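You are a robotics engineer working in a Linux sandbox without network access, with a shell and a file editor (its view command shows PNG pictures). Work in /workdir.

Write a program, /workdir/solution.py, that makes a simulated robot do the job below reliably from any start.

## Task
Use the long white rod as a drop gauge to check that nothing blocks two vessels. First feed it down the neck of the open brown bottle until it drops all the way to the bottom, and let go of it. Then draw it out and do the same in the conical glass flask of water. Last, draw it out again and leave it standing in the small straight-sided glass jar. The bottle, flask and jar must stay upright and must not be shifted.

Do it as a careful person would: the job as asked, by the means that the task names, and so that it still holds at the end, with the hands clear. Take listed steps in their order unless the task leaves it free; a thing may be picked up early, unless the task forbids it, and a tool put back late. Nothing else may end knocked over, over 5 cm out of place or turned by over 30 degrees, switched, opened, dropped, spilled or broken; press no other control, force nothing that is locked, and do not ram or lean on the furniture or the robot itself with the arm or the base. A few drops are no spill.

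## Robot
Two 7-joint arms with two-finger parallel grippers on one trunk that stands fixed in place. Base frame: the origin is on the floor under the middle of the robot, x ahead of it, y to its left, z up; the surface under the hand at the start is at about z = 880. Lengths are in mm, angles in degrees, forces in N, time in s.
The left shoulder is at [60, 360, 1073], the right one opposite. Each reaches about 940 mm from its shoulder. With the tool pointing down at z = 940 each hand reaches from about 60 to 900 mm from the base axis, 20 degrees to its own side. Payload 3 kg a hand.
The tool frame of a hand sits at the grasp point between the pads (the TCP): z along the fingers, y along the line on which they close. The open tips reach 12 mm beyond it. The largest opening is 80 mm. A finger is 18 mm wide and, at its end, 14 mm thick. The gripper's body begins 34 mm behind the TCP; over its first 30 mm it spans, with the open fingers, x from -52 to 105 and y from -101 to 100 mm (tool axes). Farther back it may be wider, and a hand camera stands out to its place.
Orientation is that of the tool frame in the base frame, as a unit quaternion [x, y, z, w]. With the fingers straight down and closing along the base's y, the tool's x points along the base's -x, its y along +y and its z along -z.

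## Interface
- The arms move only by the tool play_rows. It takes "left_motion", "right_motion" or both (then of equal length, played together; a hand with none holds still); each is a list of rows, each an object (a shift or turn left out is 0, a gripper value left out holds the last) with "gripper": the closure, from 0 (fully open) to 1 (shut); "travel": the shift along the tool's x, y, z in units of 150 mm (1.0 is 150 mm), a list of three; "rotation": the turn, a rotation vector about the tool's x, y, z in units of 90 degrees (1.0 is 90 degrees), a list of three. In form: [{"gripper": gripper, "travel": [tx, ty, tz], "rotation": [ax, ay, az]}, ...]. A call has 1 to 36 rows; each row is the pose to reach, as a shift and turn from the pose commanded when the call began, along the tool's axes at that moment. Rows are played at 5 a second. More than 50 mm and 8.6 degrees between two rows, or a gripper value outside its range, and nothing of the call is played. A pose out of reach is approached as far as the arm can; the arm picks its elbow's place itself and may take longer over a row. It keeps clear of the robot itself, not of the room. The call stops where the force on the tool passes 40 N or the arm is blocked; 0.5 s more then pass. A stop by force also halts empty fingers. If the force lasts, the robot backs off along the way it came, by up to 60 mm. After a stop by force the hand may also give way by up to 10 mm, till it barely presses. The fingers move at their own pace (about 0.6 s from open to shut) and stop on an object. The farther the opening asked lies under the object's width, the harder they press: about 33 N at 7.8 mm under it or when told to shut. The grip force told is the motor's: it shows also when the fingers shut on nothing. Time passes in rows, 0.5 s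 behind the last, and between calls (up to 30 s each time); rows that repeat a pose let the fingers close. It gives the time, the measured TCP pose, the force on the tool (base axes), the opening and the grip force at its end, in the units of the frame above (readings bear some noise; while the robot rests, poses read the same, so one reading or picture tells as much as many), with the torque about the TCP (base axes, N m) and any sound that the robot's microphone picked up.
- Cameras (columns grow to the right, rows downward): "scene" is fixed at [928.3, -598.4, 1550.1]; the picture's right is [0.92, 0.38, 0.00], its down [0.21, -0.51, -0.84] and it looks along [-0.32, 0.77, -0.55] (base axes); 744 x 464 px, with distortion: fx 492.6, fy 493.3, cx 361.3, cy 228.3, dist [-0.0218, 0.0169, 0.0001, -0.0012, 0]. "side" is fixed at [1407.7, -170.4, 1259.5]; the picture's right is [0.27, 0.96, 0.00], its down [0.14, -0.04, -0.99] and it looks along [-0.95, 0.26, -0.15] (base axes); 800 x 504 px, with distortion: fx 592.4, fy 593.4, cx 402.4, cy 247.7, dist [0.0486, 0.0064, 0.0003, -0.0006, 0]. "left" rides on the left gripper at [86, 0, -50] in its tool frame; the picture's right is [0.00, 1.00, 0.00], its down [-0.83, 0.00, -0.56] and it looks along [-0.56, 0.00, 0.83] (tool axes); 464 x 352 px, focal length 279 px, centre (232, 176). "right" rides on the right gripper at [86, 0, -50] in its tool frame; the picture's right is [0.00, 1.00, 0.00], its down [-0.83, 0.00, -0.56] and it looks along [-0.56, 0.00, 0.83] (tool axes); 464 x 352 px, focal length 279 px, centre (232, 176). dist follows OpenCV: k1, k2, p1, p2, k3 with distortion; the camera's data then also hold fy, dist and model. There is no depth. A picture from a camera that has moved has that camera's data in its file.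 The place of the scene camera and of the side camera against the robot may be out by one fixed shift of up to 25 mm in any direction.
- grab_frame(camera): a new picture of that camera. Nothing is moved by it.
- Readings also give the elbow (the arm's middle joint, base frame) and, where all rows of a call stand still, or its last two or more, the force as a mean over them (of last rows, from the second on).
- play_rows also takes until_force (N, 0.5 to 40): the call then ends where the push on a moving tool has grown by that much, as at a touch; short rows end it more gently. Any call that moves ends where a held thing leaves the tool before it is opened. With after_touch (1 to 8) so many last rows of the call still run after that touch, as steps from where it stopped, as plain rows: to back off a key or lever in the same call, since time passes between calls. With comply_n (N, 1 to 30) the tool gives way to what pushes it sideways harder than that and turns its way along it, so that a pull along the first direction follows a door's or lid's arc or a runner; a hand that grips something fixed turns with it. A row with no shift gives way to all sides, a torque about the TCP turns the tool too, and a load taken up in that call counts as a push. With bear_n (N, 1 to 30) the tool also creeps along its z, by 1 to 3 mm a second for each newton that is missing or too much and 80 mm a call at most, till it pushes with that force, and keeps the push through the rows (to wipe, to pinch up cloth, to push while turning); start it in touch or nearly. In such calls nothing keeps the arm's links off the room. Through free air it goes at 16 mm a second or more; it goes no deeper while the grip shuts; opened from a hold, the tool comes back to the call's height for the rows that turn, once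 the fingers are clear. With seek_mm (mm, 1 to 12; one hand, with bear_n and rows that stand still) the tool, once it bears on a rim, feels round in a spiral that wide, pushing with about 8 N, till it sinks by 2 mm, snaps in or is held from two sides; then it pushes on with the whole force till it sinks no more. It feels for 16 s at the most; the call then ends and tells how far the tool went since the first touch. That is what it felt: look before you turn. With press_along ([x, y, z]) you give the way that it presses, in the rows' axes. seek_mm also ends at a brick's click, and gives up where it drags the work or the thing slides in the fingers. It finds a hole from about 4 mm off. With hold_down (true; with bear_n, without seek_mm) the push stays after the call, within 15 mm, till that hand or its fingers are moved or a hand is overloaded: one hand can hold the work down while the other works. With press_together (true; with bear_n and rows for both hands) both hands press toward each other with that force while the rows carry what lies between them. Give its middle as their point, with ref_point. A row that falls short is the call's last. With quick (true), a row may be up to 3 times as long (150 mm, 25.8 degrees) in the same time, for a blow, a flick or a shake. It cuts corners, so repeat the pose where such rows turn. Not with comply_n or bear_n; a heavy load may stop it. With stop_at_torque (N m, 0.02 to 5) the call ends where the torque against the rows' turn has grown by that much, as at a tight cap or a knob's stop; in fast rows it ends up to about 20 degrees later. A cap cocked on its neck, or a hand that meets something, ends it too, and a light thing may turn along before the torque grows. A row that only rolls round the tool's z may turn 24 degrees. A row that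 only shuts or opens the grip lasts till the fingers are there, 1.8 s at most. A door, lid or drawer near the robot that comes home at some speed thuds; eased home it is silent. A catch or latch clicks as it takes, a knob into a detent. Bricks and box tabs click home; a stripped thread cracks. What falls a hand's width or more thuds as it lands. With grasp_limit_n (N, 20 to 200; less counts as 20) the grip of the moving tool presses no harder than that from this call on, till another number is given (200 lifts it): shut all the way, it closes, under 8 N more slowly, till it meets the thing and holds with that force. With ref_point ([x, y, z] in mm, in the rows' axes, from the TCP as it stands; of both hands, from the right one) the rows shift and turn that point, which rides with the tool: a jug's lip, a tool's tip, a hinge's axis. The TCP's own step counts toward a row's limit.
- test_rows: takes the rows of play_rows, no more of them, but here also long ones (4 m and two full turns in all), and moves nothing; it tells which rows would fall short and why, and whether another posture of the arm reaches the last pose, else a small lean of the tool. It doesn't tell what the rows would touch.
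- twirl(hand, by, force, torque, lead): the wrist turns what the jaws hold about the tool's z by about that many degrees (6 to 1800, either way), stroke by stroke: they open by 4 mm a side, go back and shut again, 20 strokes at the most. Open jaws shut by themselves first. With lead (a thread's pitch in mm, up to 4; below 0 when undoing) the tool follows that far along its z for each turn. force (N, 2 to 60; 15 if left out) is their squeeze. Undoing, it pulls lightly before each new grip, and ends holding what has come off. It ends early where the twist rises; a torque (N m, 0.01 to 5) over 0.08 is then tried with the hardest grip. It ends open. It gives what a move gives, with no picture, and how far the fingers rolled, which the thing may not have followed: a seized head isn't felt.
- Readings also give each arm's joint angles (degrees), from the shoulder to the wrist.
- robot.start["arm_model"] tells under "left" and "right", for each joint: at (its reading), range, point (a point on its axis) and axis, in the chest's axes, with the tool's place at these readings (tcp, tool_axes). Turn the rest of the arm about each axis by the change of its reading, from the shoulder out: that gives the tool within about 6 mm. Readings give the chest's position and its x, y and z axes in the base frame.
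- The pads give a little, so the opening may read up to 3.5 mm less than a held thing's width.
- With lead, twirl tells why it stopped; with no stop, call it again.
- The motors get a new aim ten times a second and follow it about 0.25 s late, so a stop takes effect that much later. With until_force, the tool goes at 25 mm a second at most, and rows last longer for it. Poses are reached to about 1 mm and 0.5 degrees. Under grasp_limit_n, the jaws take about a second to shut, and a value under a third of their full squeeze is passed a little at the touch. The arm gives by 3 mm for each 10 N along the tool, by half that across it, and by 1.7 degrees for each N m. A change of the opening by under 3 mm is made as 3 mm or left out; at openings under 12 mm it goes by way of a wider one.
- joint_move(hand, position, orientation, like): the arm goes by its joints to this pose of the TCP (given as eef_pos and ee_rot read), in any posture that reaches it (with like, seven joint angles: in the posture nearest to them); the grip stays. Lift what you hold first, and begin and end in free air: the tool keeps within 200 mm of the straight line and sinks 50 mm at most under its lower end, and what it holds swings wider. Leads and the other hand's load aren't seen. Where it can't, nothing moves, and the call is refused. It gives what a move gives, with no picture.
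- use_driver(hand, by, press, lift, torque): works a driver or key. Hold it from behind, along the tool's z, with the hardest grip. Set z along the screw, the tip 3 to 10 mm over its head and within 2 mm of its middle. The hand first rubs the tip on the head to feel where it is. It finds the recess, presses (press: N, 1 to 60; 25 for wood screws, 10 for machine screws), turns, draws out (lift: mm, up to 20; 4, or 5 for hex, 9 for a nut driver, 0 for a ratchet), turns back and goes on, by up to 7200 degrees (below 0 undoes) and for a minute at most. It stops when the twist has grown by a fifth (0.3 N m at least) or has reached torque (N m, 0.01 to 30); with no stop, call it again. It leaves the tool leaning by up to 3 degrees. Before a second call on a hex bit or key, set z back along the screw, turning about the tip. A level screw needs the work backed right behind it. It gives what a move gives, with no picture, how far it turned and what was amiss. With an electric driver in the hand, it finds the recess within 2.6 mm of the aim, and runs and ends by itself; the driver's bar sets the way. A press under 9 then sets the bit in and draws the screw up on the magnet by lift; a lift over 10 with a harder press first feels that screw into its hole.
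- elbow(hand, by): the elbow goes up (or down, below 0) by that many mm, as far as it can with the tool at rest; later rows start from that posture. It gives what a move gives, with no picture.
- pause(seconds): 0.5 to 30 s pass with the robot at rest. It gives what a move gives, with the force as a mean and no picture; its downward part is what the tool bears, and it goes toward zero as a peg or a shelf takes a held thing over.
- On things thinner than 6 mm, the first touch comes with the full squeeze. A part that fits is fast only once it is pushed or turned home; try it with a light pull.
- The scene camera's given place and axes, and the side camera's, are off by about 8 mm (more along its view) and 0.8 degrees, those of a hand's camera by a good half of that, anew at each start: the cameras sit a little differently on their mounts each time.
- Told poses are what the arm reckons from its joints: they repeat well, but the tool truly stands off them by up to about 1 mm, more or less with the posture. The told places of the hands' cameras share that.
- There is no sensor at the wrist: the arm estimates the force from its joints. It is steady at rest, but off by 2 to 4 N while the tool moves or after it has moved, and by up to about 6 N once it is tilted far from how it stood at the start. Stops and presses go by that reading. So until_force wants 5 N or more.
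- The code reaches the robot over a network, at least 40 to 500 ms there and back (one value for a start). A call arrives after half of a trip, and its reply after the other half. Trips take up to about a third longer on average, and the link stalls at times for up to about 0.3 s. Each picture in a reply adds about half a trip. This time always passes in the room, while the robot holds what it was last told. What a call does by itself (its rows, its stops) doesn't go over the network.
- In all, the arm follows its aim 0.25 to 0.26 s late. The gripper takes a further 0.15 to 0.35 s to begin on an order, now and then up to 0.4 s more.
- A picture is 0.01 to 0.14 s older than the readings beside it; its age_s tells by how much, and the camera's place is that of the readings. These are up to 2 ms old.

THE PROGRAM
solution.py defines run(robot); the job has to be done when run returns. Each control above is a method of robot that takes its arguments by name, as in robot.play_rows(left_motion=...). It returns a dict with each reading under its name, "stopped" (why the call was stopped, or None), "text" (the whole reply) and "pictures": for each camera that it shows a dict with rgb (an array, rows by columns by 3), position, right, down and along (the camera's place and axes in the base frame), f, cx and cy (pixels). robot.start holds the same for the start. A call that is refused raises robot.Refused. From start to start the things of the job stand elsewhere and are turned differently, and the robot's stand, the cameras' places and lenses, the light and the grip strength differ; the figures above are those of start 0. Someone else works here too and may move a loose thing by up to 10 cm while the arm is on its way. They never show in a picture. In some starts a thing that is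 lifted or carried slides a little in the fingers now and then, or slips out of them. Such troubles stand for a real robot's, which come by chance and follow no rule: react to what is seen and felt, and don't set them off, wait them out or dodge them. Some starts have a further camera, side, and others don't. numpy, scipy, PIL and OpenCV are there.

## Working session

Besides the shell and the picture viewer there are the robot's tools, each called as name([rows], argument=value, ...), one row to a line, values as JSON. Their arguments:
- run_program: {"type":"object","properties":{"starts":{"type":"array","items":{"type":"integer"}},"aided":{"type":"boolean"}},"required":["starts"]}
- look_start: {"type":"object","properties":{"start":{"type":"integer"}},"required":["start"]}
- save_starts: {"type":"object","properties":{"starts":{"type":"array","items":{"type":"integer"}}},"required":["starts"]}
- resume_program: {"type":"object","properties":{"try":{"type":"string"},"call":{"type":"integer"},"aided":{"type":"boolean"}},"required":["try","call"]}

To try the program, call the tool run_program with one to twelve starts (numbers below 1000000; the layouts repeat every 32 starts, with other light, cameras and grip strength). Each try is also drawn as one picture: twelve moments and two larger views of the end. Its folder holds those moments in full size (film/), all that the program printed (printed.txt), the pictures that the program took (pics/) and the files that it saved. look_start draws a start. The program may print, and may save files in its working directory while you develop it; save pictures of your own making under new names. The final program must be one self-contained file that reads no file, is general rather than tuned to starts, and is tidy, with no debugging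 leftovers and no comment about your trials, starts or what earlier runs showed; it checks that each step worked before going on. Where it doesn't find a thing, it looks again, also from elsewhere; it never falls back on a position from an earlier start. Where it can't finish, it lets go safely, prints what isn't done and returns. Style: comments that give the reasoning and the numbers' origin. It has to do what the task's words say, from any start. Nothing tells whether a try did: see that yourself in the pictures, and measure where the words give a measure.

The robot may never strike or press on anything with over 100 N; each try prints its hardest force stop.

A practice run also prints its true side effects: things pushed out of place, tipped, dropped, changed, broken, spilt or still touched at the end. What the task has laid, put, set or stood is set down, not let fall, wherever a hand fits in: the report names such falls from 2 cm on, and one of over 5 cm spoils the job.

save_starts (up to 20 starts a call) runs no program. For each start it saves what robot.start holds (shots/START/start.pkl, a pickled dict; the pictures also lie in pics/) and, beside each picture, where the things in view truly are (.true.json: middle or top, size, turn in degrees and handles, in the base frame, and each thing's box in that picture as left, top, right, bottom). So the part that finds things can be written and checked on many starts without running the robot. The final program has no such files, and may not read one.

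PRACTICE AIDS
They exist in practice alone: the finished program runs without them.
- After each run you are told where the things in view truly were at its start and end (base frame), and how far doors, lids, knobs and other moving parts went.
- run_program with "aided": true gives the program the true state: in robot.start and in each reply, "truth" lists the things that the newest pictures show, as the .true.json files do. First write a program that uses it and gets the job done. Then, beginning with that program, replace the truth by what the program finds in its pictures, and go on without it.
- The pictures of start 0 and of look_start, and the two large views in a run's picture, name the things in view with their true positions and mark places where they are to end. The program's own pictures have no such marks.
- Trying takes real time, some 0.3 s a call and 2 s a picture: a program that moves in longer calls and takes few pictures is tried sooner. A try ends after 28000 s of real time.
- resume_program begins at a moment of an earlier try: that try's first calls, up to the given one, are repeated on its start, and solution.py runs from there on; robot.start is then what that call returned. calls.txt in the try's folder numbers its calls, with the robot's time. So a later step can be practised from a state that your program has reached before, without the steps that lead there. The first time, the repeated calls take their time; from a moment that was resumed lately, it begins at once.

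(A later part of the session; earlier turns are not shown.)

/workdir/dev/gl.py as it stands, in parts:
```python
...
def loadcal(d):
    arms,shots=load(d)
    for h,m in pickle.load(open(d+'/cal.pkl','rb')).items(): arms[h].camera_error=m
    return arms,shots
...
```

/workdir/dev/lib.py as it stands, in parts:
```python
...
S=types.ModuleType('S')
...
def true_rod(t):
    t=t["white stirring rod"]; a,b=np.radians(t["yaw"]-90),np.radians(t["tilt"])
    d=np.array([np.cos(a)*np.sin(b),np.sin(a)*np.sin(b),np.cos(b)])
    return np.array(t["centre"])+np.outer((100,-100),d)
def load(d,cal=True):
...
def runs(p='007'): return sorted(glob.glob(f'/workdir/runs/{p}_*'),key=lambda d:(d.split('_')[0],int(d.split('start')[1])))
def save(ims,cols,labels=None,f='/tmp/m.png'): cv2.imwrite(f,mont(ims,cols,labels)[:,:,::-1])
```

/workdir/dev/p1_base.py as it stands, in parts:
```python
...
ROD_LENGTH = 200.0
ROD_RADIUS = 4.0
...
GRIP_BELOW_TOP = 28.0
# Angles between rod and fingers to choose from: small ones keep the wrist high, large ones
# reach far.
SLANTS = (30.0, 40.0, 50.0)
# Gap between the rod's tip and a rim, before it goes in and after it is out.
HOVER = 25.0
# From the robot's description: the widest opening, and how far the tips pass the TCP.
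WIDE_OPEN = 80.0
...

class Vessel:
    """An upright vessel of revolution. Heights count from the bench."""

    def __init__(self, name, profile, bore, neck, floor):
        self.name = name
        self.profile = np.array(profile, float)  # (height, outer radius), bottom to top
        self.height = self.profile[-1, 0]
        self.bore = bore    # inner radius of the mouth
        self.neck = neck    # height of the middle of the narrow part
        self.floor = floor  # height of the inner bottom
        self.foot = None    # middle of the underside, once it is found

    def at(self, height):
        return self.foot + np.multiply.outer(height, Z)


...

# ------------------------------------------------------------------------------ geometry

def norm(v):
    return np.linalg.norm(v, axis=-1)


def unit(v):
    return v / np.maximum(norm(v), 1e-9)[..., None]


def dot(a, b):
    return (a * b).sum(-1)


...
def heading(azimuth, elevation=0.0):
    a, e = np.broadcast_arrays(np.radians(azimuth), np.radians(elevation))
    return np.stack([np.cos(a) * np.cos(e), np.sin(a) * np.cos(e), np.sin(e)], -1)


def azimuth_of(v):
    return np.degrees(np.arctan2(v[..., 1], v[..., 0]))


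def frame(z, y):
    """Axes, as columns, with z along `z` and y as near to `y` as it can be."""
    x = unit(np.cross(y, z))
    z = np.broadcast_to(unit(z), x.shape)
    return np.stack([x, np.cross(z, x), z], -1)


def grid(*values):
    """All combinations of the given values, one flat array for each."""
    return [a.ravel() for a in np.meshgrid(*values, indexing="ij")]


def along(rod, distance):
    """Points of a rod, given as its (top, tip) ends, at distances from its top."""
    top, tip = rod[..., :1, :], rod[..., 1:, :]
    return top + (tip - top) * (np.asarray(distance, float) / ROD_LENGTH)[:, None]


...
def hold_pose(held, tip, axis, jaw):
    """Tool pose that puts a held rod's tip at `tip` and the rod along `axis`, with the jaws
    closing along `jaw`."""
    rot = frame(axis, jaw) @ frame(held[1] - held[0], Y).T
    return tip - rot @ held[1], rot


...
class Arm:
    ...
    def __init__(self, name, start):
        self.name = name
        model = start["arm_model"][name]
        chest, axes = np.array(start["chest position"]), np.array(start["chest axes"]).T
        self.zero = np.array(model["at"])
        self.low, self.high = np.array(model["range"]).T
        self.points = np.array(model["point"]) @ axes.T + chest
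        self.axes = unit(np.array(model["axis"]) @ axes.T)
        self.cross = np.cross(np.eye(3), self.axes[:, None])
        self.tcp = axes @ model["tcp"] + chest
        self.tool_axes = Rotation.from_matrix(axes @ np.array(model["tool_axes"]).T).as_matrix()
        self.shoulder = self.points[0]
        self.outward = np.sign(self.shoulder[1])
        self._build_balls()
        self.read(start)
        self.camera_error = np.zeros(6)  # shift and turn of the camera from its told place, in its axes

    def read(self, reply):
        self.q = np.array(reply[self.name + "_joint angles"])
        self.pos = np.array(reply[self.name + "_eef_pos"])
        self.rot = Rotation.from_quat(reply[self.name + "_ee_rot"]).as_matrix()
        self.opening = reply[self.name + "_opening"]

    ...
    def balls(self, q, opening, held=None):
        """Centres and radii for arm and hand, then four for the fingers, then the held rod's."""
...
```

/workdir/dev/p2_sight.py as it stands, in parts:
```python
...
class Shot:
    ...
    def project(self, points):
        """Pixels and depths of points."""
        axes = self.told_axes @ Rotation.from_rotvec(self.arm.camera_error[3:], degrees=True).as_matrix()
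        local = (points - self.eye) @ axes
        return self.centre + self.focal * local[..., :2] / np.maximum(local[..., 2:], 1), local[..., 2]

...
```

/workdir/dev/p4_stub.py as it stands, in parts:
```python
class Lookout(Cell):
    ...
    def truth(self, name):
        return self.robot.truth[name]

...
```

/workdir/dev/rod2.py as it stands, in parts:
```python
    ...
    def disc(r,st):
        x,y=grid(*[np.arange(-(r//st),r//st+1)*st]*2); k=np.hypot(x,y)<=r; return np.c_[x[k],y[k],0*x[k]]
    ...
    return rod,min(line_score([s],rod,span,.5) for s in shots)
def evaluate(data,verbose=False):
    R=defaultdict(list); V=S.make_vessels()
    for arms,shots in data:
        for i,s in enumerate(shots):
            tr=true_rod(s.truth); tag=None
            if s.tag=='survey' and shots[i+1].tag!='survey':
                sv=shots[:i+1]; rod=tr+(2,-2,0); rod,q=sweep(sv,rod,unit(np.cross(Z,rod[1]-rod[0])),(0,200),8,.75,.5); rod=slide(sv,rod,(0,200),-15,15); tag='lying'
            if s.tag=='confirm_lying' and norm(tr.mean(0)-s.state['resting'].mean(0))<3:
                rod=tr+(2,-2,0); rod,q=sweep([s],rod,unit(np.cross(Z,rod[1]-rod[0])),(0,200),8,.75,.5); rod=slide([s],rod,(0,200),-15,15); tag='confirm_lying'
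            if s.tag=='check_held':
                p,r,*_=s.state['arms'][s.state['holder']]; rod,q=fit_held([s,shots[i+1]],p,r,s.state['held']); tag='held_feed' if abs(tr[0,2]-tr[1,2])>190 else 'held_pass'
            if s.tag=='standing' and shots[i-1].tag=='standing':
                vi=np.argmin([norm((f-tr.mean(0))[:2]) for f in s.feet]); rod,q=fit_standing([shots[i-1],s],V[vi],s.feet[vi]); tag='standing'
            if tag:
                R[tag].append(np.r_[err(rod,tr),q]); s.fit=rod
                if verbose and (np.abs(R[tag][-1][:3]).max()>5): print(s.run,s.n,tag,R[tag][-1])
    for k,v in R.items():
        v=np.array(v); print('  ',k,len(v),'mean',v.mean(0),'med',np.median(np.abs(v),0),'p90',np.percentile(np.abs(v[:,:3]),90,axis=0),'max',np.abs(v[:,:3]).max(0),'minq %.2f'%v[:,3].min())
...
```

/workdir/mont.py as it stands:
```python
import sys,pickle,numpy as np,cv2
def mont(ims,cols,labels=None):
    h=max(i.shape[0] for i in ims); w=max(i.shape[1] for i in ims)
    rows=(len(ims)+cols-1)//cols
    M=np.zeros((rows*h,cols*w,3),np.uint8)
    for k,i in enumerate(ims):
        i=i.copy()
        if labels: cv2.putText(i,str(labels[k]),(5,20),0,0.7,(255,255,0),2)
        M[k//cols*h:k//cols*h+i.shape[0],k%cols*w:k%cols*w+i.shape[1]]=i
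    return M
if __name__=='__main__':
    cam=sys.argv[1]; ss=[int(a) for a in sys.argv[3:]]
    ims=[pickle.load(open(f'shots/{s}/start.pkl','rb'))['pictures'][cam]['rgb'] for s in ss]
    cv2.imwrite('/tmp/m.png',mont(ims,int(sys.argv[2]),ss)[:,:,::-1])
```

```bash
cd /workdir/dev; export OMP_NUM_THREADS=1 OPENBLAS_NUM_THREADS=1; python - <<'E'
import re
s=open('rod2.py').read()
s=s.replace("""            if tag:
                R[tag]""","""            if tag:
                if tag.startswith('held') or tag=='standing': tr=ref_rod(s,tag)
                s.ref=tr
                R[tag]""")
s=s.replace("def evaluate(","""def ref_rod(s,tag):
    c=np.array(s.truth['white stirring rod']['centre']); t=s.truth['white stirring rod']
    if tag=='standing':
        h=s.state['resting']; ax=unit(c-h[1]); tl=np.radians(min(t['tilt'],180-t['tilt']))
        ax=unit(ax*(1,1,0))*np.sin(tl)+Z*np.cos(tl); return c+np.outer((100,-100),ax)
    p,r,*_=s.state['arms'][s.state['holder']]; h=p+s.state['held']@r.T; a=unit(h[1]-h[0]); g=h[0]+((p-h[0])@a)*a
    if norm(c-g)>35: a=unit(c-g)
    return c+np.outer((-100,100),a)
def evaluate(""")
open('rod2.py','w').write(s)
E
time python rod2.py
```

```text
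None
   lying 12 mean [2.51 1.57 0.2  0.77] med [2.66 1.09 0.41 0.76] p90 [3.45 3.5  1.21] max [4.17 3.65 1.26] minq 0.74
   confirm_lying 14 mean [0.92 0.81 0.17 0.8 ] med [0.79 0.81 0.73 0.8 ] p90 [1.79 1.1  2.3 ] max [2.04 1.96 4.73] minq 0.77
   held_pass 15 mean [ 0.86  3.16 -0.83  0.72] med [0.8  2.15 0.71 0.72] p90 [1.54 6.37 2.77] max [2.14 7.66 3.53] minq 0.54
   held_feed 38 mean [ 1.75  2.24 -7.84  0.6 ] med [1.24 1.99 3.64 0.59] p90 [ 3.42  3.74 32.31] max [ 8.37  8.78 58.69] minq 0.42
   standing 34 mean [2.19 5.05 3.06 0.5 ] med [1.91 2.76 2.61 0.52] p90 [3.87 7.11 4.16] max [12.46 43.98 12.91] minq 0.22
4
007_start0 44 held_pass [ 0.59  6.96 -0.97  0.49]
007_start1 59 held_feed [ 2.57  1.86 -8.12  0.43]
007_start1 83 held_feed [  0.46   0.94 -11.77   0.47]
007_start2 56 held_feed [ 0.35  2.51 -7.93  0.43]
007_start2 68 standing [2.21 7.06 3.38 0.41]
007_start2 104 held_feed [  1.89   0.17 -20.59   0.45]
007_start2 116 standing [4.66 5.55 0.56 0.31]
007_start3 63 held_pass [0.69 5.54 1.42 0.63]
007_start3 101 held_feed [  2.06   1.04 -30.69   0.51]
007_start3 113 standing [5.63 4.42 2.93 0.23]
007_start3 136 standing [ 3.13  5.97 -0.17  0.34]
007_start5 143 held_feed [8.35 8.83 2.32 0.63]
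007_start5 156 standing [ 4.82 10.41  2.13  0.23]
007_start6 69 standing [2.4  5.07 2.93 0.4 ]
007_start6 92 standing [8.06 1.01 4.34 0.21]
007_start8 69 standing [1.26 5.52 2.7  0.42]
007_start8 119 standing [4.15 7.82 8.56 0.29]
007_start9 61 held_pass [0.37 7.67 0.16 0.48]
007_start9 112 held_feed [ 0.89  2.04 -5.66  0.36]
007_start12 58 held_feed [  0.96   1.61 -13.03   0.48]
007_start12 82 held_feed [  0.5    0.18 -36.07   0.46]
007_start12 91 held_feed [  0.41   0.4  -44.72   0.44]
007_start12 100 held_feed [  1.74   0.18 -52.32   0.42]
007_start12 109 held_feed [  0.52   2.11 -58.69   0.42]
007_start15 55 held_feed [ 0.39  1.62 -5.94  0.36]
007_start15 67 standing [ 0.82 19.73  2.09  0.23]
007_start15 78 held_feed [  1.67   0.74 -12.99   0.4 ]
007_start15 90 standing [2.69 9.41 2.02 0.21]
007_start18 139 standing [ 3.65  2.84 10.22  0.43]
007_start24 35 confirm_lying [ 1.62  1.21 -5.73  0.64]
007_start24 57 held_feed [  3.69   1.97 -16.87   0.54]
007_start24 117 standing [ 2.48  1.7  12.92  0.12]
   lying 12 mean [1.84 1.49 0.45 0.55] med [1.81 1.1  0.27 0.55] p90 [2.89 3.25 1.27] max [4.18 3.28 2.55] minq 0.52
   confirm_lying 14 mean [ 0.92  0.79 -0.33  0.64] med [0.86 0.81 0.73 0.64] p90 [1.61 1.19 2.61] max [1.68 1.82 5.73] minq 0.48
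   held_pass 15 mean [ 0.88  3.2  -0.89  0.57] med [0.83 2.16 0.97 0.54] p90 [1.57 6.39 2.29] max [2.18 7.67 3.53] minq 0.35
   held_feed 38 mean [ 1.65  2.06 -9.37  0.46] med [1.32 1.97 2.98 0.45] p90 [ 2.96  3.   32.31] max [ 8.35  8.83 58.69] minq 0.27
   standing 34 mean [2.16 4.05 3.25 0.34] med [1.89 2.95 2.86 0.35] p90 [4.51 7.59 4.37] max [ 8.06 19.73 12.92] minq 0.12
12
   lying 12 mean [1.67 1.54 0.37 0.37] med [2.06 1.31 0.5  0.37] p90 [2.79 3.19 1.27] max [3.73 3.28 2.55] minq 0.34
   confirm_lying 14 mean [ 0.88  0.79 -0.9   0.47] med [0.88 0.81 0.73 0.48] p90 [1.48 1.22 4.43] max [1.73 1.73 5.73] minq 0.29
   held_pass 15 mean [ 0.93  3.21 -0.89  0.42] med [0.83 2.21 0.97 0.38] p90 [1.57 6.4  2.44] max [2.28 7.63 3.24] minq 0.22
   held_feed 38 mean [ 1.66  2.05 -9.45  0.33] med [1.31 2.01 2.98 0.32] p90 [ 2.98  3.   32.01] max [ 8.35  8.85 59.3 ] minq 0.17
   standing 34 mean [2.19 4.94 3.1  0.22] med [1.93 3.38 2.7  0.22] p90 [4.53 8.81 4.27] max [ 7.93 19.67 15.21] minq 0.07
real	0m25.886s
user	0m23.135s
sys	0m2.798s
```

```bash
cd /workdir/dev; export OMP_NUM_THREADS=1 OPENBLAS_NUM_THREADS=1; cat > a.py <<'E'
from rod2 import *
def ov(s,rods,box=None,k=2):
    im=cv2.resize(s.rgb,None,fx=k,fy=k,interpolation=cv2.INTER_CUBIC)
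    for r,c in zip(rods,[(255,0,0),(0,255,0)]):
        uv=(s.project(r)[0]+.5)*k
        for p in uv: cv2.circle(im,p.astype(int).tolist(),5,c,1)
    return im
if __name__=='__main__':
  want=[(12,82),(12,109),(3,101),(2,104),(24,57),(5,143)]
  ims=[];lab=[]
  for st,n in want:
    d=loadcal(f'/workdir/runs/007_start{st}'); evaluate([d])
    s=[s for s in d[1] if s.n==n][0]
    uv=s.project(s.ref.mean(0))[0]*2; im=ov(s,[s.fit,s.ref]); 
    x0=int(np.clip(uv[0]-220,0,928-440)); ims.append(im[:,x0:x0+440]); lab.append(f'{st} {n}')
  save(ims,3,lab)
E
python a.py >/dev/null
```

```text
(no output)
```

View /tmp/m.png

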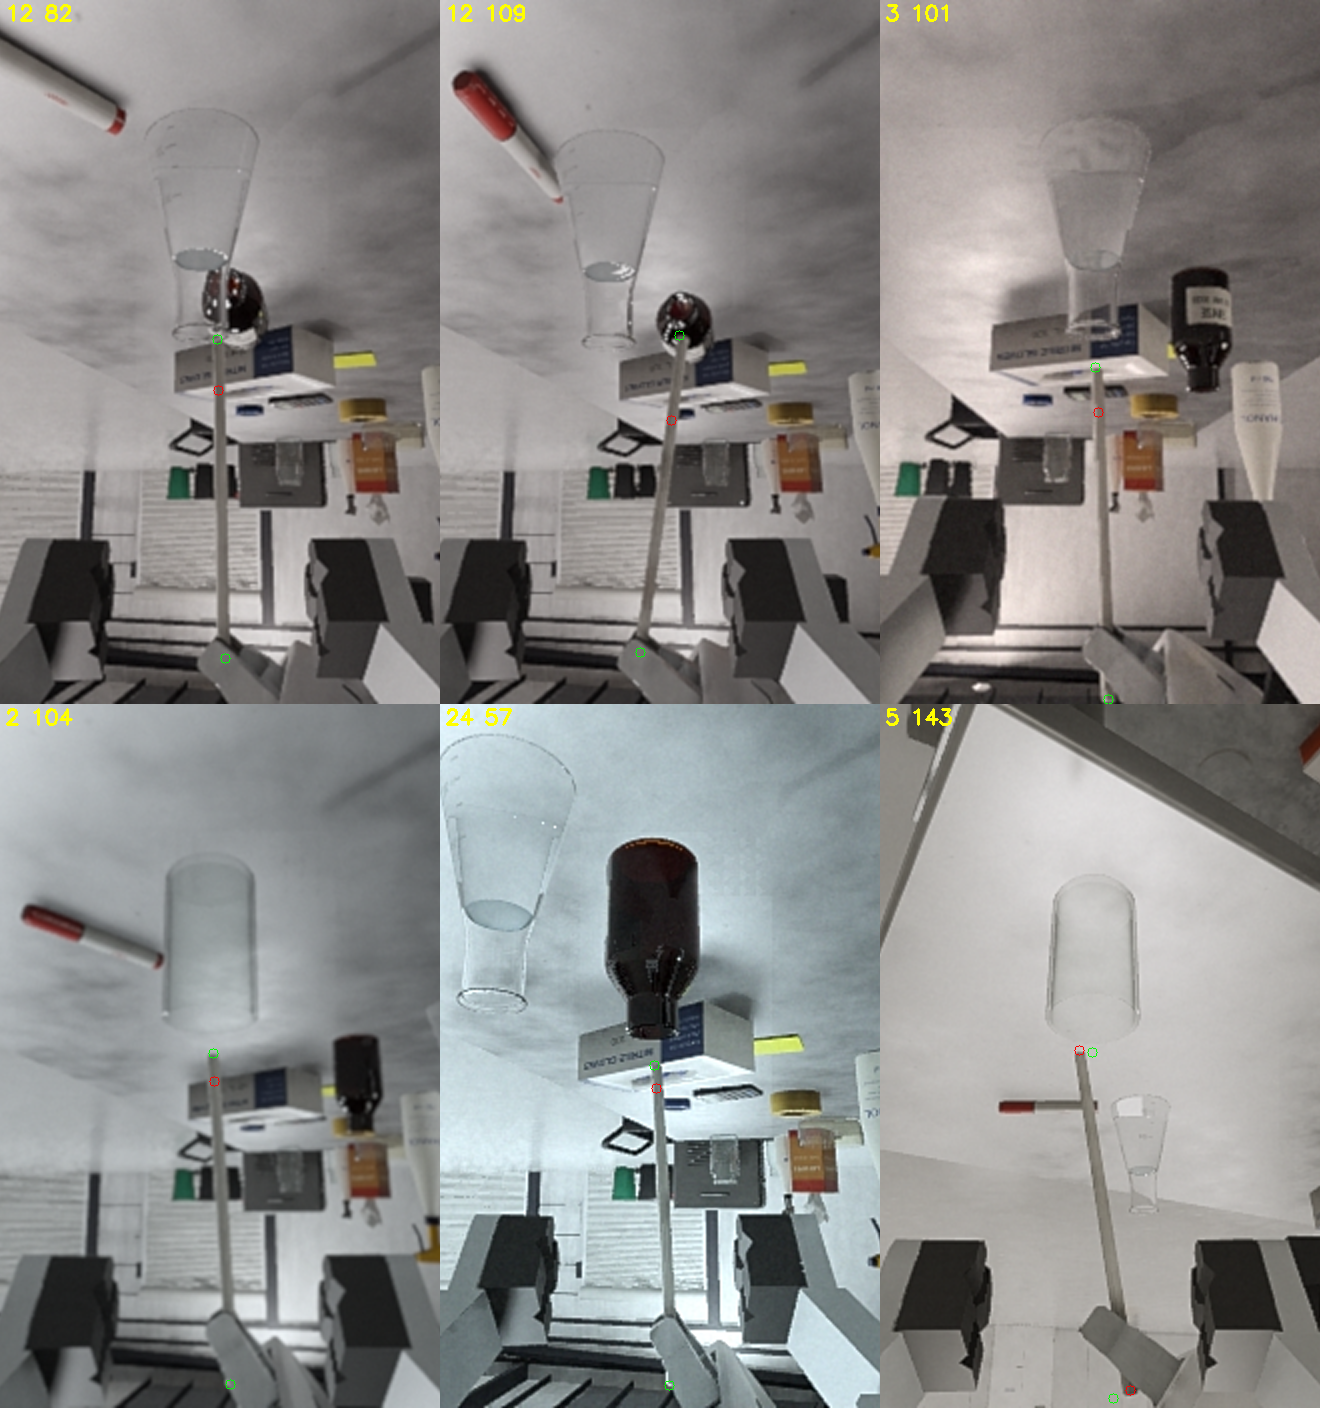

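```bash
cd /workdir/dev; mkdir -p old; cp p*.py old/; python - <<'E'
s=open('p1_base.py').read()
s=s.replace('''# Angles between rod and fingers to choose from: small ones keep the wrist high, large ones
# reach far.
SLANTS = (30.0, 40.0, 50.0)
# Gap between the rod's tip and a rim, before it goes in and after it is out.
HOVER = 25.0
''','''# The rod can slide, unfelt, until its top is at the pads' edge, 10 mm past the TCP.
SLIDE = GRIP_BELOW_TOP + 10.0
# Height of the tip over a rim before it goes in and after it is out: clear even if it has slid.
HOVER = SLIDE + 10.0
# Angles between rod and fingers to choose from: small ones keep the wrist high, large ones
# reach far.
SLANTS = (30.0, 40.0, 50.0, 60.0)
''')
a=s.index('class Vessel:'); b=s.index('# ------------------------------------------------------------------------------ geometry')
s=s[:a].rstrip()+'\n\n\n'+s[b:]
s=s.replace('''def along(rod, distance):''','''def disc(radius, pitch):
    """Level offsets on a square grid within a circle."""
    x, y = grid(*[np.arange(-(radius // pitch), radius // pitch + 1) * pitch] * 2)
    return np.stack([x, y, 0 * x], 1)[np.hypot(x, y) <= radius]


def axis_of(rod):
    return unit(rod[..., 1, :] - rod[..., 0, :])


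def along(rod, distance):''')
s=s.replace('''    top, tip = rod[..., :1, :], rod[..., 1:, :]
    return top + (tip - top) * (np.asarray(distance, float) / ROD_LENGTH)[:, None]
''','''    return rod[..., :1, :] + axis_of(rod)[..., None, :] * np.asarray(distance, float)[:, None]
''')
s=s.replace("frame(held[1] - held[0], Y).T","frame(axis_of(held), Y).T")
s=s.replace('''        self.camera_error = np.zeros(6)  # shift and turn of the camera from its told place, in its axes
''','''        camera = start["pictures"][name]
        self.camera_at = (camera["position"] - self.pos) @ self.rot
        self.camera_axes = self.rot.T @ np.stack([camera[k] for k in ("right", "down", "along")], 1)
        self.camera_error = np.zeros(6)  # true shift and turn from the told place, in its own axes
''')
open('p1_base.py','w').write(s)
E
cat > p2_sight.py <<'E'


# ------------------------------------------------------------------------------ pictures

class Shot:
    """One picture of a hand camera, and the geometry that goes with it."""

    def __init__(self, arm, picture, other):
        self.arm, self.pos, self.rot, self.opening = arm, arm.pos, arm.rot, arm.opening
        self.told_eye = np.array(picture["position"])
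        self.told_axes = np.stack([picture[k] for k in ("right", "down", "along")], 1)
        # Array indices count from a pixel's middle, the camera's data from its corner.
        self.focal, self.centre = picture["f"], np.array([picture["cx"], picture["cy"]]) - 0.5
        grey = picture["rgb"].mean(2).astype(np.float32)
        # A blurred edge lies half way between its sides in linear light (gamma 2.2).
        self.light = cv2.GaussianBlur((grey / 255) ** 2.2, (0, 0), 0.7)
        self.grey = cv2.GaussianBlur(grey, (0, 0), 0.7)
        self.fields = {}
        # Depth beyond which the other arm or the hand's own fingers hide the view.
        self.view_depth = np.full(grey.shape, 1e4, np.float32)
        (centres,), radii = other.balls(other.q[None], other.opening)
        pixels, depths = self.project(centres)
        for i in np.argsort(-depths):
            if depths[i] > radii[i] + 10:
                size = self.focal * radii[i] * norm(centres[i] - self.eye) / depths[i] ** 2
                cv2.circle(self.view_depth, pixels[i].astype(int).tolist(), int(size), float(depths[i]), -1)
        for side in (-1, 1):
            corners = np.array([(x, side * (arm.opening / 2 + y), z) for x in (-12, 12)
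                                for y, z in ((-4, 16), (16, 16), (-4, -14), (10, -36), (42, -36))])
            pixels = self.project(arm.pos + corners @ arm.rot.T)[0].astype(np.int32)
            cv2.fillConvexPoly(self.view_depth, cv2.convexHull(pixels), 0)

    @property
    def eye(self):
        return self.told_eye + self.told_axes @ self.arm.camera_error[:3]

    def project(self, points):
        """Pixels and depths of points."""
        axes = self.told_axes @ Rotation.from_rotvec(self.arm.camera_error[3:], degrees=True).as_matrix()
        local = (points - self.eye) @ axes
        return self.centre + self.focal * local[..., :2] / np.maximum(local[..., 2:], 1), local[..., 2]

    @staticmethod
    def sample(image, pixels):
        """Values of an image at pixels of any batch shape; 0 outside it."""
        flat = pixels.reshape(-1, 2).astype(np.float32)
        # OpenCV wants its maps no longer than 32767 a side.
        rows = np.resize(flat, (len(flat) // 1024 + 1, 1024, 2))
        values = cv2.remap(image, rows, None, cv2.INTER_LINEAR)
        return values.reshape(-1, *image.shape[2:])[:len(flat)].reshape(pixels.shape[:-1] + image.shape[2:])

    def sees(self, pixels, depths):
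        return (depths > 20) & (depths < self.sample(self.view_depth, pixels))

    def shows(self, points):
        return self.sees(*self.project(points))

    def trust(self, points):
        """Weight of this picture for points; beyond half a metre they get too few pixels."""
        return np.minimum(1, 500 / norm(points - self.eye)) ** 2

    def edge_field(self, blur):
        """Direction of the local edge as cosine and sine of its doubled angle, so that light
        and dark lines and steps all count alike. Its length goes from 0 in the picture's own
        grain to 1, which lets faint glass weigh as much as bold clutter."""
        if blur not in self.fields:
            gx, gy = (cv2.Scharr(self.grey, cv2.CV_32F, *d, scale=1 / 32) for d in ((1, 0), (0, 1)))
            energy = gx ** 2 + gy ** 2
            grain = 4 * np.median(energy[self.grey < 250]) + 0.05
            field = np.dstack([gy ** 2 - gx ** 2, -2 * gx * gy]) / (energy + grain)[..., None]
            self.fields[blur] = cv2.GaussianBlur(field, (0, 0), blur)
        return self.fields[blur]

    def edges(self, points, tangents, pitch):
        """How well the picture has an edge at each point and along its tangent, from -1 to 1,
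        and whether the point is in view. The blur bridges a search grid of that pitch."""
        pixels, depths = self.project(points)
        blur = np.clip(np.round(1.8 * pitch * self.focal / max(depths.mean(), 50)) / 2, 0.5, 3)
        x, y = np.moveaxis(unit(self.project(points + tangents)[0] - pixels), -1, 0)
        field = self.sample(self.edge_field(blur), pixels)
        seen = self.sees(pixels, depths)
        return seen * (field[..., 0] * (x * x - y * y) + field[..., 1] * 2 * x * y), seen

    def dark_outline(self, light, points, tangents, inside, reach):
        """Where the outline of a dark thing runs, within `reach` pixels of the expected points:
        its pixels, its outward normals, and which of them were found."""
        pixels = self.project(points)[0]
        normals = unit(self.project(points + tangents)[0] - pixels)[:, ::-1] * (-1, 1)
        normals *= np.sign(dot(normals, pixels - self.project(inside)[0]))[:, None]
        steps = np.arange(-reach, reach + 0.01, 0.1)
        outer, inner = (self.sample(light, pixels[:, None] + (steps[:, None] + d) * normals[:, None])
                        for d in (0.7, -0.7))
        # Contrast picks the step out of the dark; the middle of its slope places it finely.
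        strongest = steps[((outer - inner) / (outer + inner + 0.05)).argmax(1)]
        rise = (outer - inner) * (np.abs(steps - strongest[:, None]) < 2)
        weights = np.maximum(0, rise - 0.7 * rise.max(1, keepdims=True)) + 1e-9
        offsets = weights @ steps / weights.sum(1)
        found = (rise.max(1) > 0.02) & (np.abs(offsets) < reach - 0.3)
        return pixels + normals * offsets[:, None], normals, found


def summit(places, scores):
    """The best place, finer than the grid: the mean of those round it that score nearly as well."""
    best = scores.argmax()
    near = np.abs(places - places[best]).reshape(len(scores), -1).max(1) < 6
    weights = near * np.maximum(0, scores - scores[best] + 0.07 * abs(scores[best]) + 1e-9)
    return np.tensordot(weights, places, 1) / weights.sum()


def leaders(places, scores, least):
    """Indices of up to three best places that score at least so much and lie well apart."""
    for _ in range(3):
        best = scores.argmax()
        if scores[best] < least:
            return
        yield best
        scores = np.where(norm(places - places[best]) < 70, -1, scores)


# ------------------------------------------------------------------------------- vessels

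class Vessel:
    """An upright vessel of revolution, and how it looks. Heights count from the bench."""

    def __init__(self, name, profile, rings, bore, neck, floor):
        self.name = name
        self.profile = np.array(profile, float)  # (height, outer radius), bottom to top
        self.rings = rings  # circles that show as lines: height, radius, half the arc that shows
        self.height = self.profile[-1, 0]
        self.bore = bore    # inner radius of the mouth
        self.neck = neck    # height of the middle of the narrow part
        self.floor = floor  # height of the inner bottom
        self.foot = None    # middle of the underside, once it is found

    def at(self, height):
        return self.foot + np.multiply.outer(height, Z)

    def marks(self, spacing, rings):
        """Points of the outline, each as height, radius, slope, side and angle. Those with
        side -1 or 1 lie where the view grazes the wall, the others on rings."""
        marks = []
        for (z0, r0), (z1, r1) in zip(self.profile, self.profile[1:]):
            count = int((z1 - z0) / spacing)
            marks += [(z0 + f * (z1 - z0), r0 + f * (r1 - r0), (r1 - r0) / (z1 - z0), side, 0)
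                      for f in (np.arange(count) + 0.5) / max(count, 1) for side in (-1, 1)]
        for z, radius, arc in rings:
            count = int(2 * np.radians(arc) * radius / spacing)
            marks += [(z, radius, 0, 0, np.radians(arc) * ((2 * i + 1) / count - 1)) for i in range(count)]
        return np.array(marks)

    @staticmethod
    def outline(marks, feet, eye):
        """Places and tangents of the marks as seen from `eye`, for vessels standing on `feet`."""
        z, radius, slope, side, angle = marks.T
        view = (eye - feet)[..., None, :]
        graze = np.clip((radius + slope * (view[..., 2] - z)) / np.maximum(norm(view[..., :2]), 1), -1, 1)
        outward = heading(azimuth_of(view) + np.degrees(angle + side * np.arccos(graze)))
        points = feet[..., None, :] + radius[:, None] * outward + z[:, None] * Z
        return points, np.where(side[:, None] == 0, outward[..., [1, 0, 2]] * (-1, 1, 0), slope[:, None] * outward + Z)

    def silhouette(self, eye):
        """The marks whose lines of sight pass the vessel without entering it."""
        marks = self.marks(4, [(z, radius, 180) for z, radius in self.profile])
        points = self.outline(marks, self.foot, eye)[0]
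        levels = np.arange(self.height + 1)
        rays = eye + ((self.foot[2] + levels - eye[2]) / (points[:, 2:] - eye[2]))[..., None] * (points - eye)[:, None]
        return marks[(np.interp(levels, *self.profile.T) - norm((rays - self.foot)[..., :2])).max(1) < 0.12]

    def likeness(self, shots, feet, pitch):
        """How well the pictures show this vessel on each of `feet`. Each wall and each ring is
        a part, and the worst part makes half of the score: clutter seldom has them all."""
        marks = self.marks(max(6, 2.8 * pitch), self.rings)
        keys = np.where(marks[:, 3] == 0, marks[:, 0] + 2, marks[:, 3])
        parts = keys[:, None] == np.unique(keys)
        parts = parts / parts.sum(0)
        total, weight = np.zeros((2, len(feet), parts.shape[1]))
        for shot in shots:
            shown = np.flatnonzero(shot.shows(feet + self.height / 2 * Z))
            if len(shown):
                match, seen = shot.edges(*self.outline(marks, feet[shown], shot.eye), pitch)
                total[shown] += shot.trust(feet[shown])[:, None] * (match @ parts)
                weight[shown] += shot.trust(feet[shown])[:, None] * (seen @ parts)
        # The added weight holds down places that are barely in view.
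        score = total / (weight + 0.15 * len(shots))
        return (score.mean(1) + score.min(1)) / 2

    def darkness(self, shots, feet):
        """How much darker it is 12 mm inside the walls than 12 mm outside. That finds the brown
        bottle even before the cameras are calibrated."""
        heights, sides = grid(np.linspace(20, self.height - 11, 4), (-1, 1))
        radii = np.interp(heights, *self.profile.T)
        total, weight = np.zeros((2, len(feet)))
        for shot in shots:
            shown = np.flatnonzero(shot.shows(feet + self.height / 2 * Z))
            across = unit(np.cross(Z, feet[shown] - shot.eye))[:, None] * sides[:, None]
            inner, outer = (shot.project(feet[shown, None] + heights[:, None] * Z + (radii[:, None] + d) * across)
                            for d in (-12, 12))
            seen = shot.sees(*inner) & shot.sees(*outer)
            level = np.log(cv2.GaussianBlur(shot.grey, (0, 0), 1.3) + 10)
            total[shown] += (seen * np.tanh(shot.sample(level, outer[0]) - shot.sample(level, inner[0]))).mean(1)
            weight[shown] += seen.mean(1)
        return total / (weight + 1)


def make_vessels():
    """Overall sizes are the things' listed ones; the rest is measured on their outlines. The
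    rings are the near side of the foot, the rim, and in the flask the water's surface."""
    return (Vessel("bottle", [(0, 32), (4, 35), (88, 35), (116, 18.6), (136, 18.6)],
                   [(1, 33, 75), (136, 18.3, 180)], bore=15.5, neck=126, floor=5),
            Vessel("flask", [(0, 40), (4, 42), (108, 16.5), (145, 16.5)],
                   [(3, 41.5, 75), (93, 19, 180), (144, 18.3, 180)], bore=14.5, neck=126, floor=4),
            Vessel("jar", [(0, 32), (4, 33), (110, 33)],
                   [(4, 32.4, 80), (111, 32, 180)], bore=30, neck=110, floor=8))


def calibrate(arms, bottle, shots):
    """Fit the cameras' mounting errors and the bottle's place to two dark things of known
    shape: the bottle, seen from many sides, and each hand's own finger pads."""
    # The errors' spreads are those that the robot's description gives for a hand camera.
    spread = np.array([3, 3, 6, 0.35, 0.35, 0.35] * 2 + [20, 20, 2])
    guess, unknowns = bottle.foot, np.zeros(len(spread))
    # Point, tangent and inner point on the end and the outer side of the open pads (tool frame).
    pads = np.array([((8.5, side * (WIDE_OPEN / 2 + y), z), tangent, (8.5, side * (WIDE_OPEN / 2 + 5), 2))
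                     for side in (-1, 1) for f in np.linspace(0, 1, 6)
                     for y, z, tangent in ((2 + 5 * f, 10, Y), (9.6, 11 * f - 4, Z))])

    def adopt(values):
        for arm, error in zip(arms, values[:12].reshape(2, 6)):
            arm.camera_error = error
        bottle.foot = guess + values[12:]

    def misfit(values, sightings, reach):
        adopt(values)
        terms = [values / spread]
        for shot, points, on_bottle, pixels, normals in sightings:
            # Glare eats a third of a pixel into a dark outline.
            miss = dot(shot.project(points + on_bottle * bottle.foot)[0] - pixels, normals) - 0.35
            # Far misses count less, and one outline as much as a tenth of a pixel's error.
            terms.append(np.arcsinh(4 * miss / reach) * reach / 4 * 10 / np.sqrt(len(miss)))
        return np.concatenate(terms)

    for reach in (10, 6, 3, 2):
        adopt(unknowns)
        sightings = []
        for shot in shots:
            if shot.shows(bottle.at(bottle.height / 2)):
                marks = bottle.silhouette(shot.eye)
                points, tangents = bottle.outline(marks, bottle.foot, shot.eye)
                pixels, normals, found = shot.dark_outline(shot.light, points, tangents, bottle.at(marks[:, 0]), reach)
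                found &= shot.shows(points)
                if found.sum() > 15:
                    sightings.append((shot, points[found] - bottle.foot, 1, pixels[found], normals[found]))
        for arm in arms:
            own = [shot for shot in shots if shot.arm is arm and shot.opening > WIDE_OPEN - 1]
            if own:
                # In the median of the pictures the fingers stay and the room fades.
                shot, light = own[0], np.median([shot.light for shot in own], 0)
                points, tangents, inside = np.moveaxis(pads @ shot.rot.T, 1, 0)
                points, inside = points + shot.pos, inside + shot.pos
                pixels, normals, found = shot.dark_outline(light, points, tangents, inside, 2.5 * reach)
                if found.any():
                    sightings.append((shot, points[found], 0, pixels[found], normals[found]))
        unknowns = least_squares(misfit, unknowns, x_scale=spread, max_nfev=15, args=(sightings, reach)).x
    adopt(unknowns)


# ------------------------------------------------------------------- the rod in pictures

def bar(shots, rods, distances, pitch):
    """How well the pictures show two parallel edges a rod's width apart at points along the
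    rods, and how many of the pictures see each point. The weaker edge counts most."""
    points, axes = along(rods, distances), axis_of(rods)[..., None, :]
    total = count = 0
    for shot in shots:
        across = ROD_RADIUS * unit(np.cross(axes, points - shot.eye))
        (a, sees_a), (b, sees_b) = (shot.edges(points + side * across, axes, pitch) for side in (-1, 1))
        total = total + (sees_a & sees_b) * ((a + b) / 2 + np.minimum(a, b)) / 2
        count = count + (sees_a & sees_b)
    return total, count


def rod_score(shots, rods, span, pitch):
    """Mean of `bar` over a span of the rod, held down where under some 20 mm are in view."""
    total, count = bar(shots, rods, np.arange(span[0] + 2, span[1], 4), pitch)
    return total.sum(-1) / (count.sum(-1) + 5)


def sweep(shots, rod, direction, span, reach, pitch):
    """Move the two ends of a span of the rod along `direction`, each by up to its `reach`, to
    where the pictures show it best. A move of 10 mm has to gain 0.02."""
    first, last = grid(*[np.arange(-(r // pitch), r // pitch + 1) * pitch for r in reach])
    lines = along(rod, span) + np.stack([first, last], 1)[..., None] * direction
    rods = along(lines, (-span[0], ROD_LENGTH - span[0]))
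    scores = rod_score(shots, rods, span, pitch) - 0.001 * (np.abs(first) + np.abs(last))
    return along(summit(rods, scores), (0, ROD_LENGTH))


def slide(shots, rod, reach):
    """Move the rod along itself to cover most of what looks like it, and least of the rest."""
    distances = np.arange(-reach, ROD_LENGTH + reach + 1)
    total, count = bar(shots, rod, distances, 0.7)
    if not count.any():
        return rod
    gain = total - 0.5 * np.median(total[count > 0] / count[count > 0]) * count
    shifts = np.arange(-reach, reach + 1)
    covered = np.convolve(gain, np.ones(int(ROD_LENGTH) + 1), "valid")
    return rod + shifts[(covered - 0.02 * np.abs(shifts)).argmax()] * axis_of(rod)


def lying_rods(shots, centre, half):
    """The likeliest places of the lying rod in a square of the bench. The pictures' edges are
    laid onto the bench, where only what lies on it agrees from all sides, and matched with a
    line of the rod's length that has nothing beside it or beyond its ends."""
    steps = np.arange(-half, half, 3.0)
    x, y = grid(steps, steps)
    places = centre + np.stack([x, y, 0 * x + ROD_RADIUS], 1)
    field, weight = np.zeros((len(places), 2)), np.zeros(len(places))
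    for shot in shots:
        shown = np.flatnonzero(shot.shows(places))
        if len(shown):
            trust = shot.trust(places[shown])
            field[shown] += (trust * [shot.edges(places[shown], way, 3)[0] for way in (X, X + Y)]).T
            weight[shown] += trust
    field = (field / (weight[:, None] + 0.1 * len(shots))).reshape(len(steps), len(steps), 2)
    u, v = np.meshgrid(*[np.arange(-132, 133, 3.0)] * 2, indexing="ij")
    scores, ways = np.full(len(places), -1.0), np.zeros((len(places), 3))
    for angle in np.arange(0, 180, 3):
        way = heading(angle)
        beyond, aside = np.abs(u * way[0] + v * way[1]) - ROD_LENGTH / 2, np.abs(v * way[0] - u * way[1])
        line = np.clip((ROD_RADIUS + 1.5 - aside) / 3, 0, 1)
        parts = line * (beyond < 0), line * (beyond > 6) * (beyond < 30), (beyond < 0) * (aside > 13) * (aside < 19)
        kernel = sum(share * part / part.sum() for share, part in zip((1, -0.8, -0.8), parts))
        match = np.maximum(0, field @ heading(2 * angle)[:2]).astype(np.float32)
        score = cv2.filter2D(match, -1, kernel.astype(np.float32)).ravel()
        ways[score > scores] = way
        scores = np.maximum(scores, score)
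    return [places[i] + np.outer((-0.5, 0.5), ROD_LENGTH * ways[i]) for i in leaders(places, scores, 0.25)]


def fit_lying(shots, rod):
    """The lying rod near `rod`, and how clearly the pictures show it."""
    whole = (0, ROD_LENGTH)
    for reach, pitch in ((12, 1.5), (3, 0.5)):
        rod = sweep(shots, rod, np.cross(Z, axis_of(rod)), whole, (reach, reach), pitch)
        rod = slide(shots, rod, 2 * reach)
    return rod, rod_score(shots, rod, whole, 0.5)


def fit_standing(shots, vessel, rod):
    """The rod standing in a vessel from two pictures, and how clearly the worse one shows it.
    Each picture moves the rod along the other's line of sight, which that one cannot judge."""
    showing = (0, ROD_LENGTH - vessel.height + vessel.floor - 4)
    for reach, pitch in (((2.5 * vessel.bore, 1.5 * vessel.bore), 1.5), ((6, 6), 1.0), ((2, 2), 0.5)):
        for shot, other in (shots, shots[::-1]):
            own, way = (unit((rod[0] - s.eye) * (1, 1, 0)) for s in (shot, other))
            if abs(own @ way) > 0.9:
                way = np.cross(Z, own)
            rod = sweep([shot], rod, way, showing, reach, pitch)
            rod = rod + axis_of(rod) * (vessel.at(vessel.floor) - rod[1])[2] / axis_of(rod)[2]
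    return rod, min(rod_score([shot], rod, showing, 0.5) for shot in shots)


def fit_held(side, own, held, span):
    """The held rod's ends in the tool frame, and how clearly its `span` shows from the side.
    The pads keep it in their plane, where it may have swung to any angle and moved across
    their 18 mm; the holding hand's own picture tells how far it is out of that plane."""
    below_top = -held[0] @ axis_of(held)
    swing, offset = grid(np.arange(-100, 100.1, 0.6), np.arange(-9, 9.1, 1.5))
    axes = Rotation.from_rotvec(np.outer(swing, Y), degrees=True).apply(unit(axis_of(held) * (1, 0, 1)))
    rods = (offset[:, None] * np.cross(Y, axes))[:, None] + axes[:, None] * [[-below_top], [ROD_LENGTH - below_top]]
    rods = own.pos + rods @ own.rot.T
    rod = rods[(rod_score([side], rods, span, 1.5) - 0.002 * np.abs(swing)).argmax()]
    rod = sweep([own], rod, own.rot[:, 1], (below_top, span[1]), (1.5, 6), 0.5)
    rod = sweep([side], rod, np.cross(own.rot[:, 1], axis_of(rod)), span, (3, 3), 0.5)
    return (rod - own.pos) @ own.rot, rod_score([side], rod, span, 0.5)
E
python - <<'E'
import pickle
st=pickle.load(open('/workdir/shots/0/start.pkl','rb'))
print({k:type(v) for k,v in st['pictures']['left'].items()})
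import json,glob,numpy as np
P=[]
for n in range(32):
    T={}
    for f in glob.glob(f'/workdir/shots/{n}/pics/*.true.json'):
        for t in json.load(open(f))['things']: T[t['name']]=t
    print(n,' '.join('%s(%d,%d z%d)'%(k.split()[-1],np.hypot(*t['centre'][:2]),np.degrees(np.arctan2(t['centre'][1],t['centre'][0])),t['foot_top_z'][0]) for k,t in sorted(T.items())))
E
```

```text
{'position': <class 'numpy.ndarray'>, 'right': <class 'numpy.ndarray'>, 'down': <class 'numpy.ndarray'>, 'along': <class 'numpy.ndarray'>, 'f': <class 'float'>, 'cx': <class 'float'>, 'cy': <class 'float'>, 'age_s': <class 'float'>, 'rgb': <class 'numpy.ndarray'>}
0 flask(915,-8 z880) bottle(793,23 z880) jar(495,4 z880) rod(677,8 z880)
1 flask(780,0 z880) bottle(917,16 z880) jar(511,3 z880) rod(628,9 z880)
2 flask(677,19 z880) bottle(852,17 z880) jar(684,-16 z880) rod(622,4 z880)
3 flask(868,0 z880) bottle(926,16 z880) jar(698,-16 z880) rod(622,4 z880)
4 flask(816,-7 z880) bottle(694,19 z880) pen(761,-15 z880) jar(455,-29 z880) rod(572,5 z880)
5 flask(811,-8 z880) bottle(762,13 z880) jar(456,-24 z880) rod(620,0 z880)
6 flask(794,11 z880) bottle(874,2 z880) jar(815,-5 z880) rod(620,0 z880)
7 flask(726,-16 z880) bottle(753,18 z880) jar(646,-23 z880) rod(622,4 z880)
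8 flask(932,6 z880) bottle(807,17 z880) jar(736,-15 z880) rod(622,4 z880)
9 flask(836,17 z880) bottle(897,-3 z880) jar(563,-7 z880) rod(672,4 z880)
10 flask(772,12 z880) bottle(887,-3 z880) jar(723,-18 z880) rod(622,4 z880)
11 flask(883,-7 z880) bottle(744,17 z880) jar(736,-16 z880) rod(670,0 z880)
12 flask(742,-8 z880) bottle(955,10 z880) pen(776,-19 z880) jar(521,-25 z880) rod(570,0 z880)
13 flask(621,-13 z880) bottle(752,18 z880) jar(518,-17 z880) rod(622,4 z880)
14 flask(789,0 z880) bottle(726,29 z880) jar(510,-3 z880) rod(628,9 z880)
15 flask(932,4 z880) bottle(827,-3 z880) pen(809,-14 z880) jar(455,-10 z880) rod(622,4 z880)
16 flask(872,13 z880) bottle(865,23 z880) jar(607,-19 z880) rod(628,9 z880)
17 flask(911,-6 z880) bottle(870,3 z880) jar(695,-19 z880) rod(670,0 z880)
18 flask(926,42 z880) bottle(1060,54 z880) jar(439,45 z880) rod(628,54 z880)
19 flask(913,0 z880) bottle(719,24 z880) pen(809,-14 z880) jar(596,-26 z880) rod(622,4 z880)
20 flask(818,3 z880) bottle(844,21 z880) jar(733,-25 z880) rod(622,4 z880)
21 flask(696,20 z880) bottle(830,7 z880) pen(761,-15 z880) jar(574,-26 z880) rod(572,5 z880)
22 flask(776,0 z880) bottle(886,8 z880) jar(733,-16 z880) rod(622,4 z880)
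23 flask(652,-12 z880) bottle(776,23 z880) jar(547,-23 z880) rod(572,5 z880)
24 flask(776,-8 z880) bottle(766,0 z880) jar(452,-16 z880) rod(570,0 z880)
25 flask(919,-3 z880) bottle(929,6 z880) jar(804,0 z880) rod(670,0 z880)
26 flask(816,-5 z880) bottle(825,20 z880) pen(713,-16 z880) jar(608,-28 z880) rod(522,5 z880)
27 flask(861,6 z880) bottle(917,19 z880) jar(708,-20 z880) rod(622,4 z880)
28 flask(842,-11 z880) bottle(726,16 z880) jar(452,-5 z880) rod(572,5 z880)
29 flask(517,-8 z880) bottle(765,7 z880) jar(655,-9 z880) rod(628,9 z880)
30 flask(793,-5 z880) bottle(813,5 z880) jar(465,-23 z880) rod(622,4 z880)
31 flask(882,-2 z880) bottle(648,24 z880) jar(506,-12 z880) rod(628,9 z880)
```

```bash
cd /workdir/dev; export OMP_NUM_THREADS=1 OPENBLAS_NUM_THREADS=1; cat > ev.py <<'E'
from lib import *
from collections import defaultdict
np.set_printoptions(precision=2,suppress=True,linewidth=170)
Z=S.Z; unit=S.unit; norm=S.norm
def err(rod,tr):
    if norm(rod[0]-tr[0])>norm(rod[0]-tr[1]): tr=tr[::-1]
    ax=unit(tr[1]-tr[0]); e=rod-tr; al=e@ax; return np.r_[norm(e-al[:,None]*ax),al.mean()]
def area(p):
    f=S.disc(1150,p); return f[f[:,0]>100]+880*Z
def survey(d):
    arms,shots=load(d,False); V=S.make_vessels(); t=time.time()
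    sv=[s for s in shots if s.tag in('start','survey')]; tr=shots[0].feet
    f=area(8); sc=V[0].darkness(sv,f); L=list(S.leaders(f,sc,0)); V[0].foot=f[L[0]]
    out=d[-7:]+' B '+str(sc[L][:2])
    S.calibrate(list(arms.values()),V[0],sv); out+=str((V[0].foot-tr[0]).round(1))
    V[0].foot=tr[0]+(2,2,0)
    S.calibrate(list(arms.values()),V[0],sv+[s for s in shots if s.tag=='calib']); out+=str((V[0].foot-tr[0]).round(1))
    pickle.dump({h:a.camera_error for h,a in arms.items()},open(d+'/ref.pkl','wb'))
    f=area(5)
    for vi in(1,2):
        sc=V[vi].likeness(sv,f,5)
        for k in range(vi): sc[norm(f-tr[k])<60]=-1
        L=list(S.leaders(f,sc,0)); out+=' | '+str(sc[L][:2])+str((f[L[0]]-tr[vi])[:2])
    R=S.lying_rods(sv,np.array([300,0,880.]),850+200); out+=' | %d '%len(R)+str(err(R[0],true_rod(sv[-1].truth)).round(1))
    print(out,'%.1fs'%(time.time()-t))
if __name__=='__main__':
    for d in runs(): survey(d)
E
python ev.py
```

```text
_start0 B [0.55 0.25][ 0.3 -0.6 -0.7][ 0.2 -0.4  0.9] | [0.18 0.07][0. 0.] | [0.29 0.07][ 1. -2.] | 3 [0.8 0.8 5.3] 7.0s
_start1 B [0.59 0.31][0.8 0.4 0.7][-0.1 -0.1  0.1] | [0.18 0.07][ 0. -1.] | [0.31 0.08][0. 1.] | 3 [1.6 1.6 4.8] 6.9s
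_start2 B [0.66 0.29][-0.5 -1.1 -1.9][-0.7 -0.6 -0. ] | [0.22 0.1 ][ 0. -1.] | [0.28 0.1 ][-2.  1.] | 3 [3.7 3.7 2.5] 6.7s
_start3 B [0.57 0.26][ 0.5 -1.4 -0.5][-0.2 -0.6 -0.8] | [0.15 0.08][-3.  1.] | [0.27 0.08][1. 0.] | 3 [ 2.2  2.2 -0.1] 7.0s
_start5 B [0.65 0.25][ 0.2  0.3 -1.6][-0.3  0.  -0.8] | [0.18 0.07][-2.  1.] | [0.31 0.11][-2.  1.] | 3 [ 4.3  4.3 -2.5] 6.9s
_start6 B [0.73 0.28][-0.3 -0.3 -0.3][ 0.2 -0.1  1.2] | [0.16 0.06][2. 0.] | [0.19 0.08][-1.  3.] | 3 [ 1.7  1.7 -1. ] 6.9s
_start8 B [0.67 0.29][-0.2 -1.6 -1.2][-0.3 -0.2  0.7] | [0.15 0.06][-2.  1.] | [0.21 0.1 ][1. 1.] | 3 [3.7 3.7 2.5] 6.8s
_start9 B [0.65 0.24][ 0.5  0.6 -0.9][ 0.5  0.1 -0.2] | [0.12 0.07][ 1. -1.] | [0.28 0.09][ 2. -2.] | 3 [2.9 2.9 3. ] 6.9s
start12 B [0.66 0.3 ][ 0.8  0.1 -0.5][ 1.1 -0.7  0.2] | [0.17 0.07][0. 0.] | [0.33 0.08][0. 1.] | 3 [1.5 1.5 2.6] 7.1s
start15 B [0.7  0.29][ 0.8  0.2 -0.4][ 0.  -0.7  0.9] | [0.12 0.09][0. 1.] | [0.22 0.09][-2. -5.] | 3 [ 2.2  2.2 -0.1] 6.8s
start18 B [0.28 0.26][ -453.6 -1248.5     0.2][0.4 1.1 0. ] | [0.06 0.05][-2.  3.] | [0.2  0.08][2. 2.] | 3 [ 2.4  2.4 -1.4] 6.4s
start24 B [0.7  0.25][-1.6  0.6 -0.8][-1.5 -0.6 -1.3] | [0.13 0.07][-3. -2.] | [0.2  0.05][ 0. -4.] | 3 [4.1 4.1 1.1] 6.7s
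```

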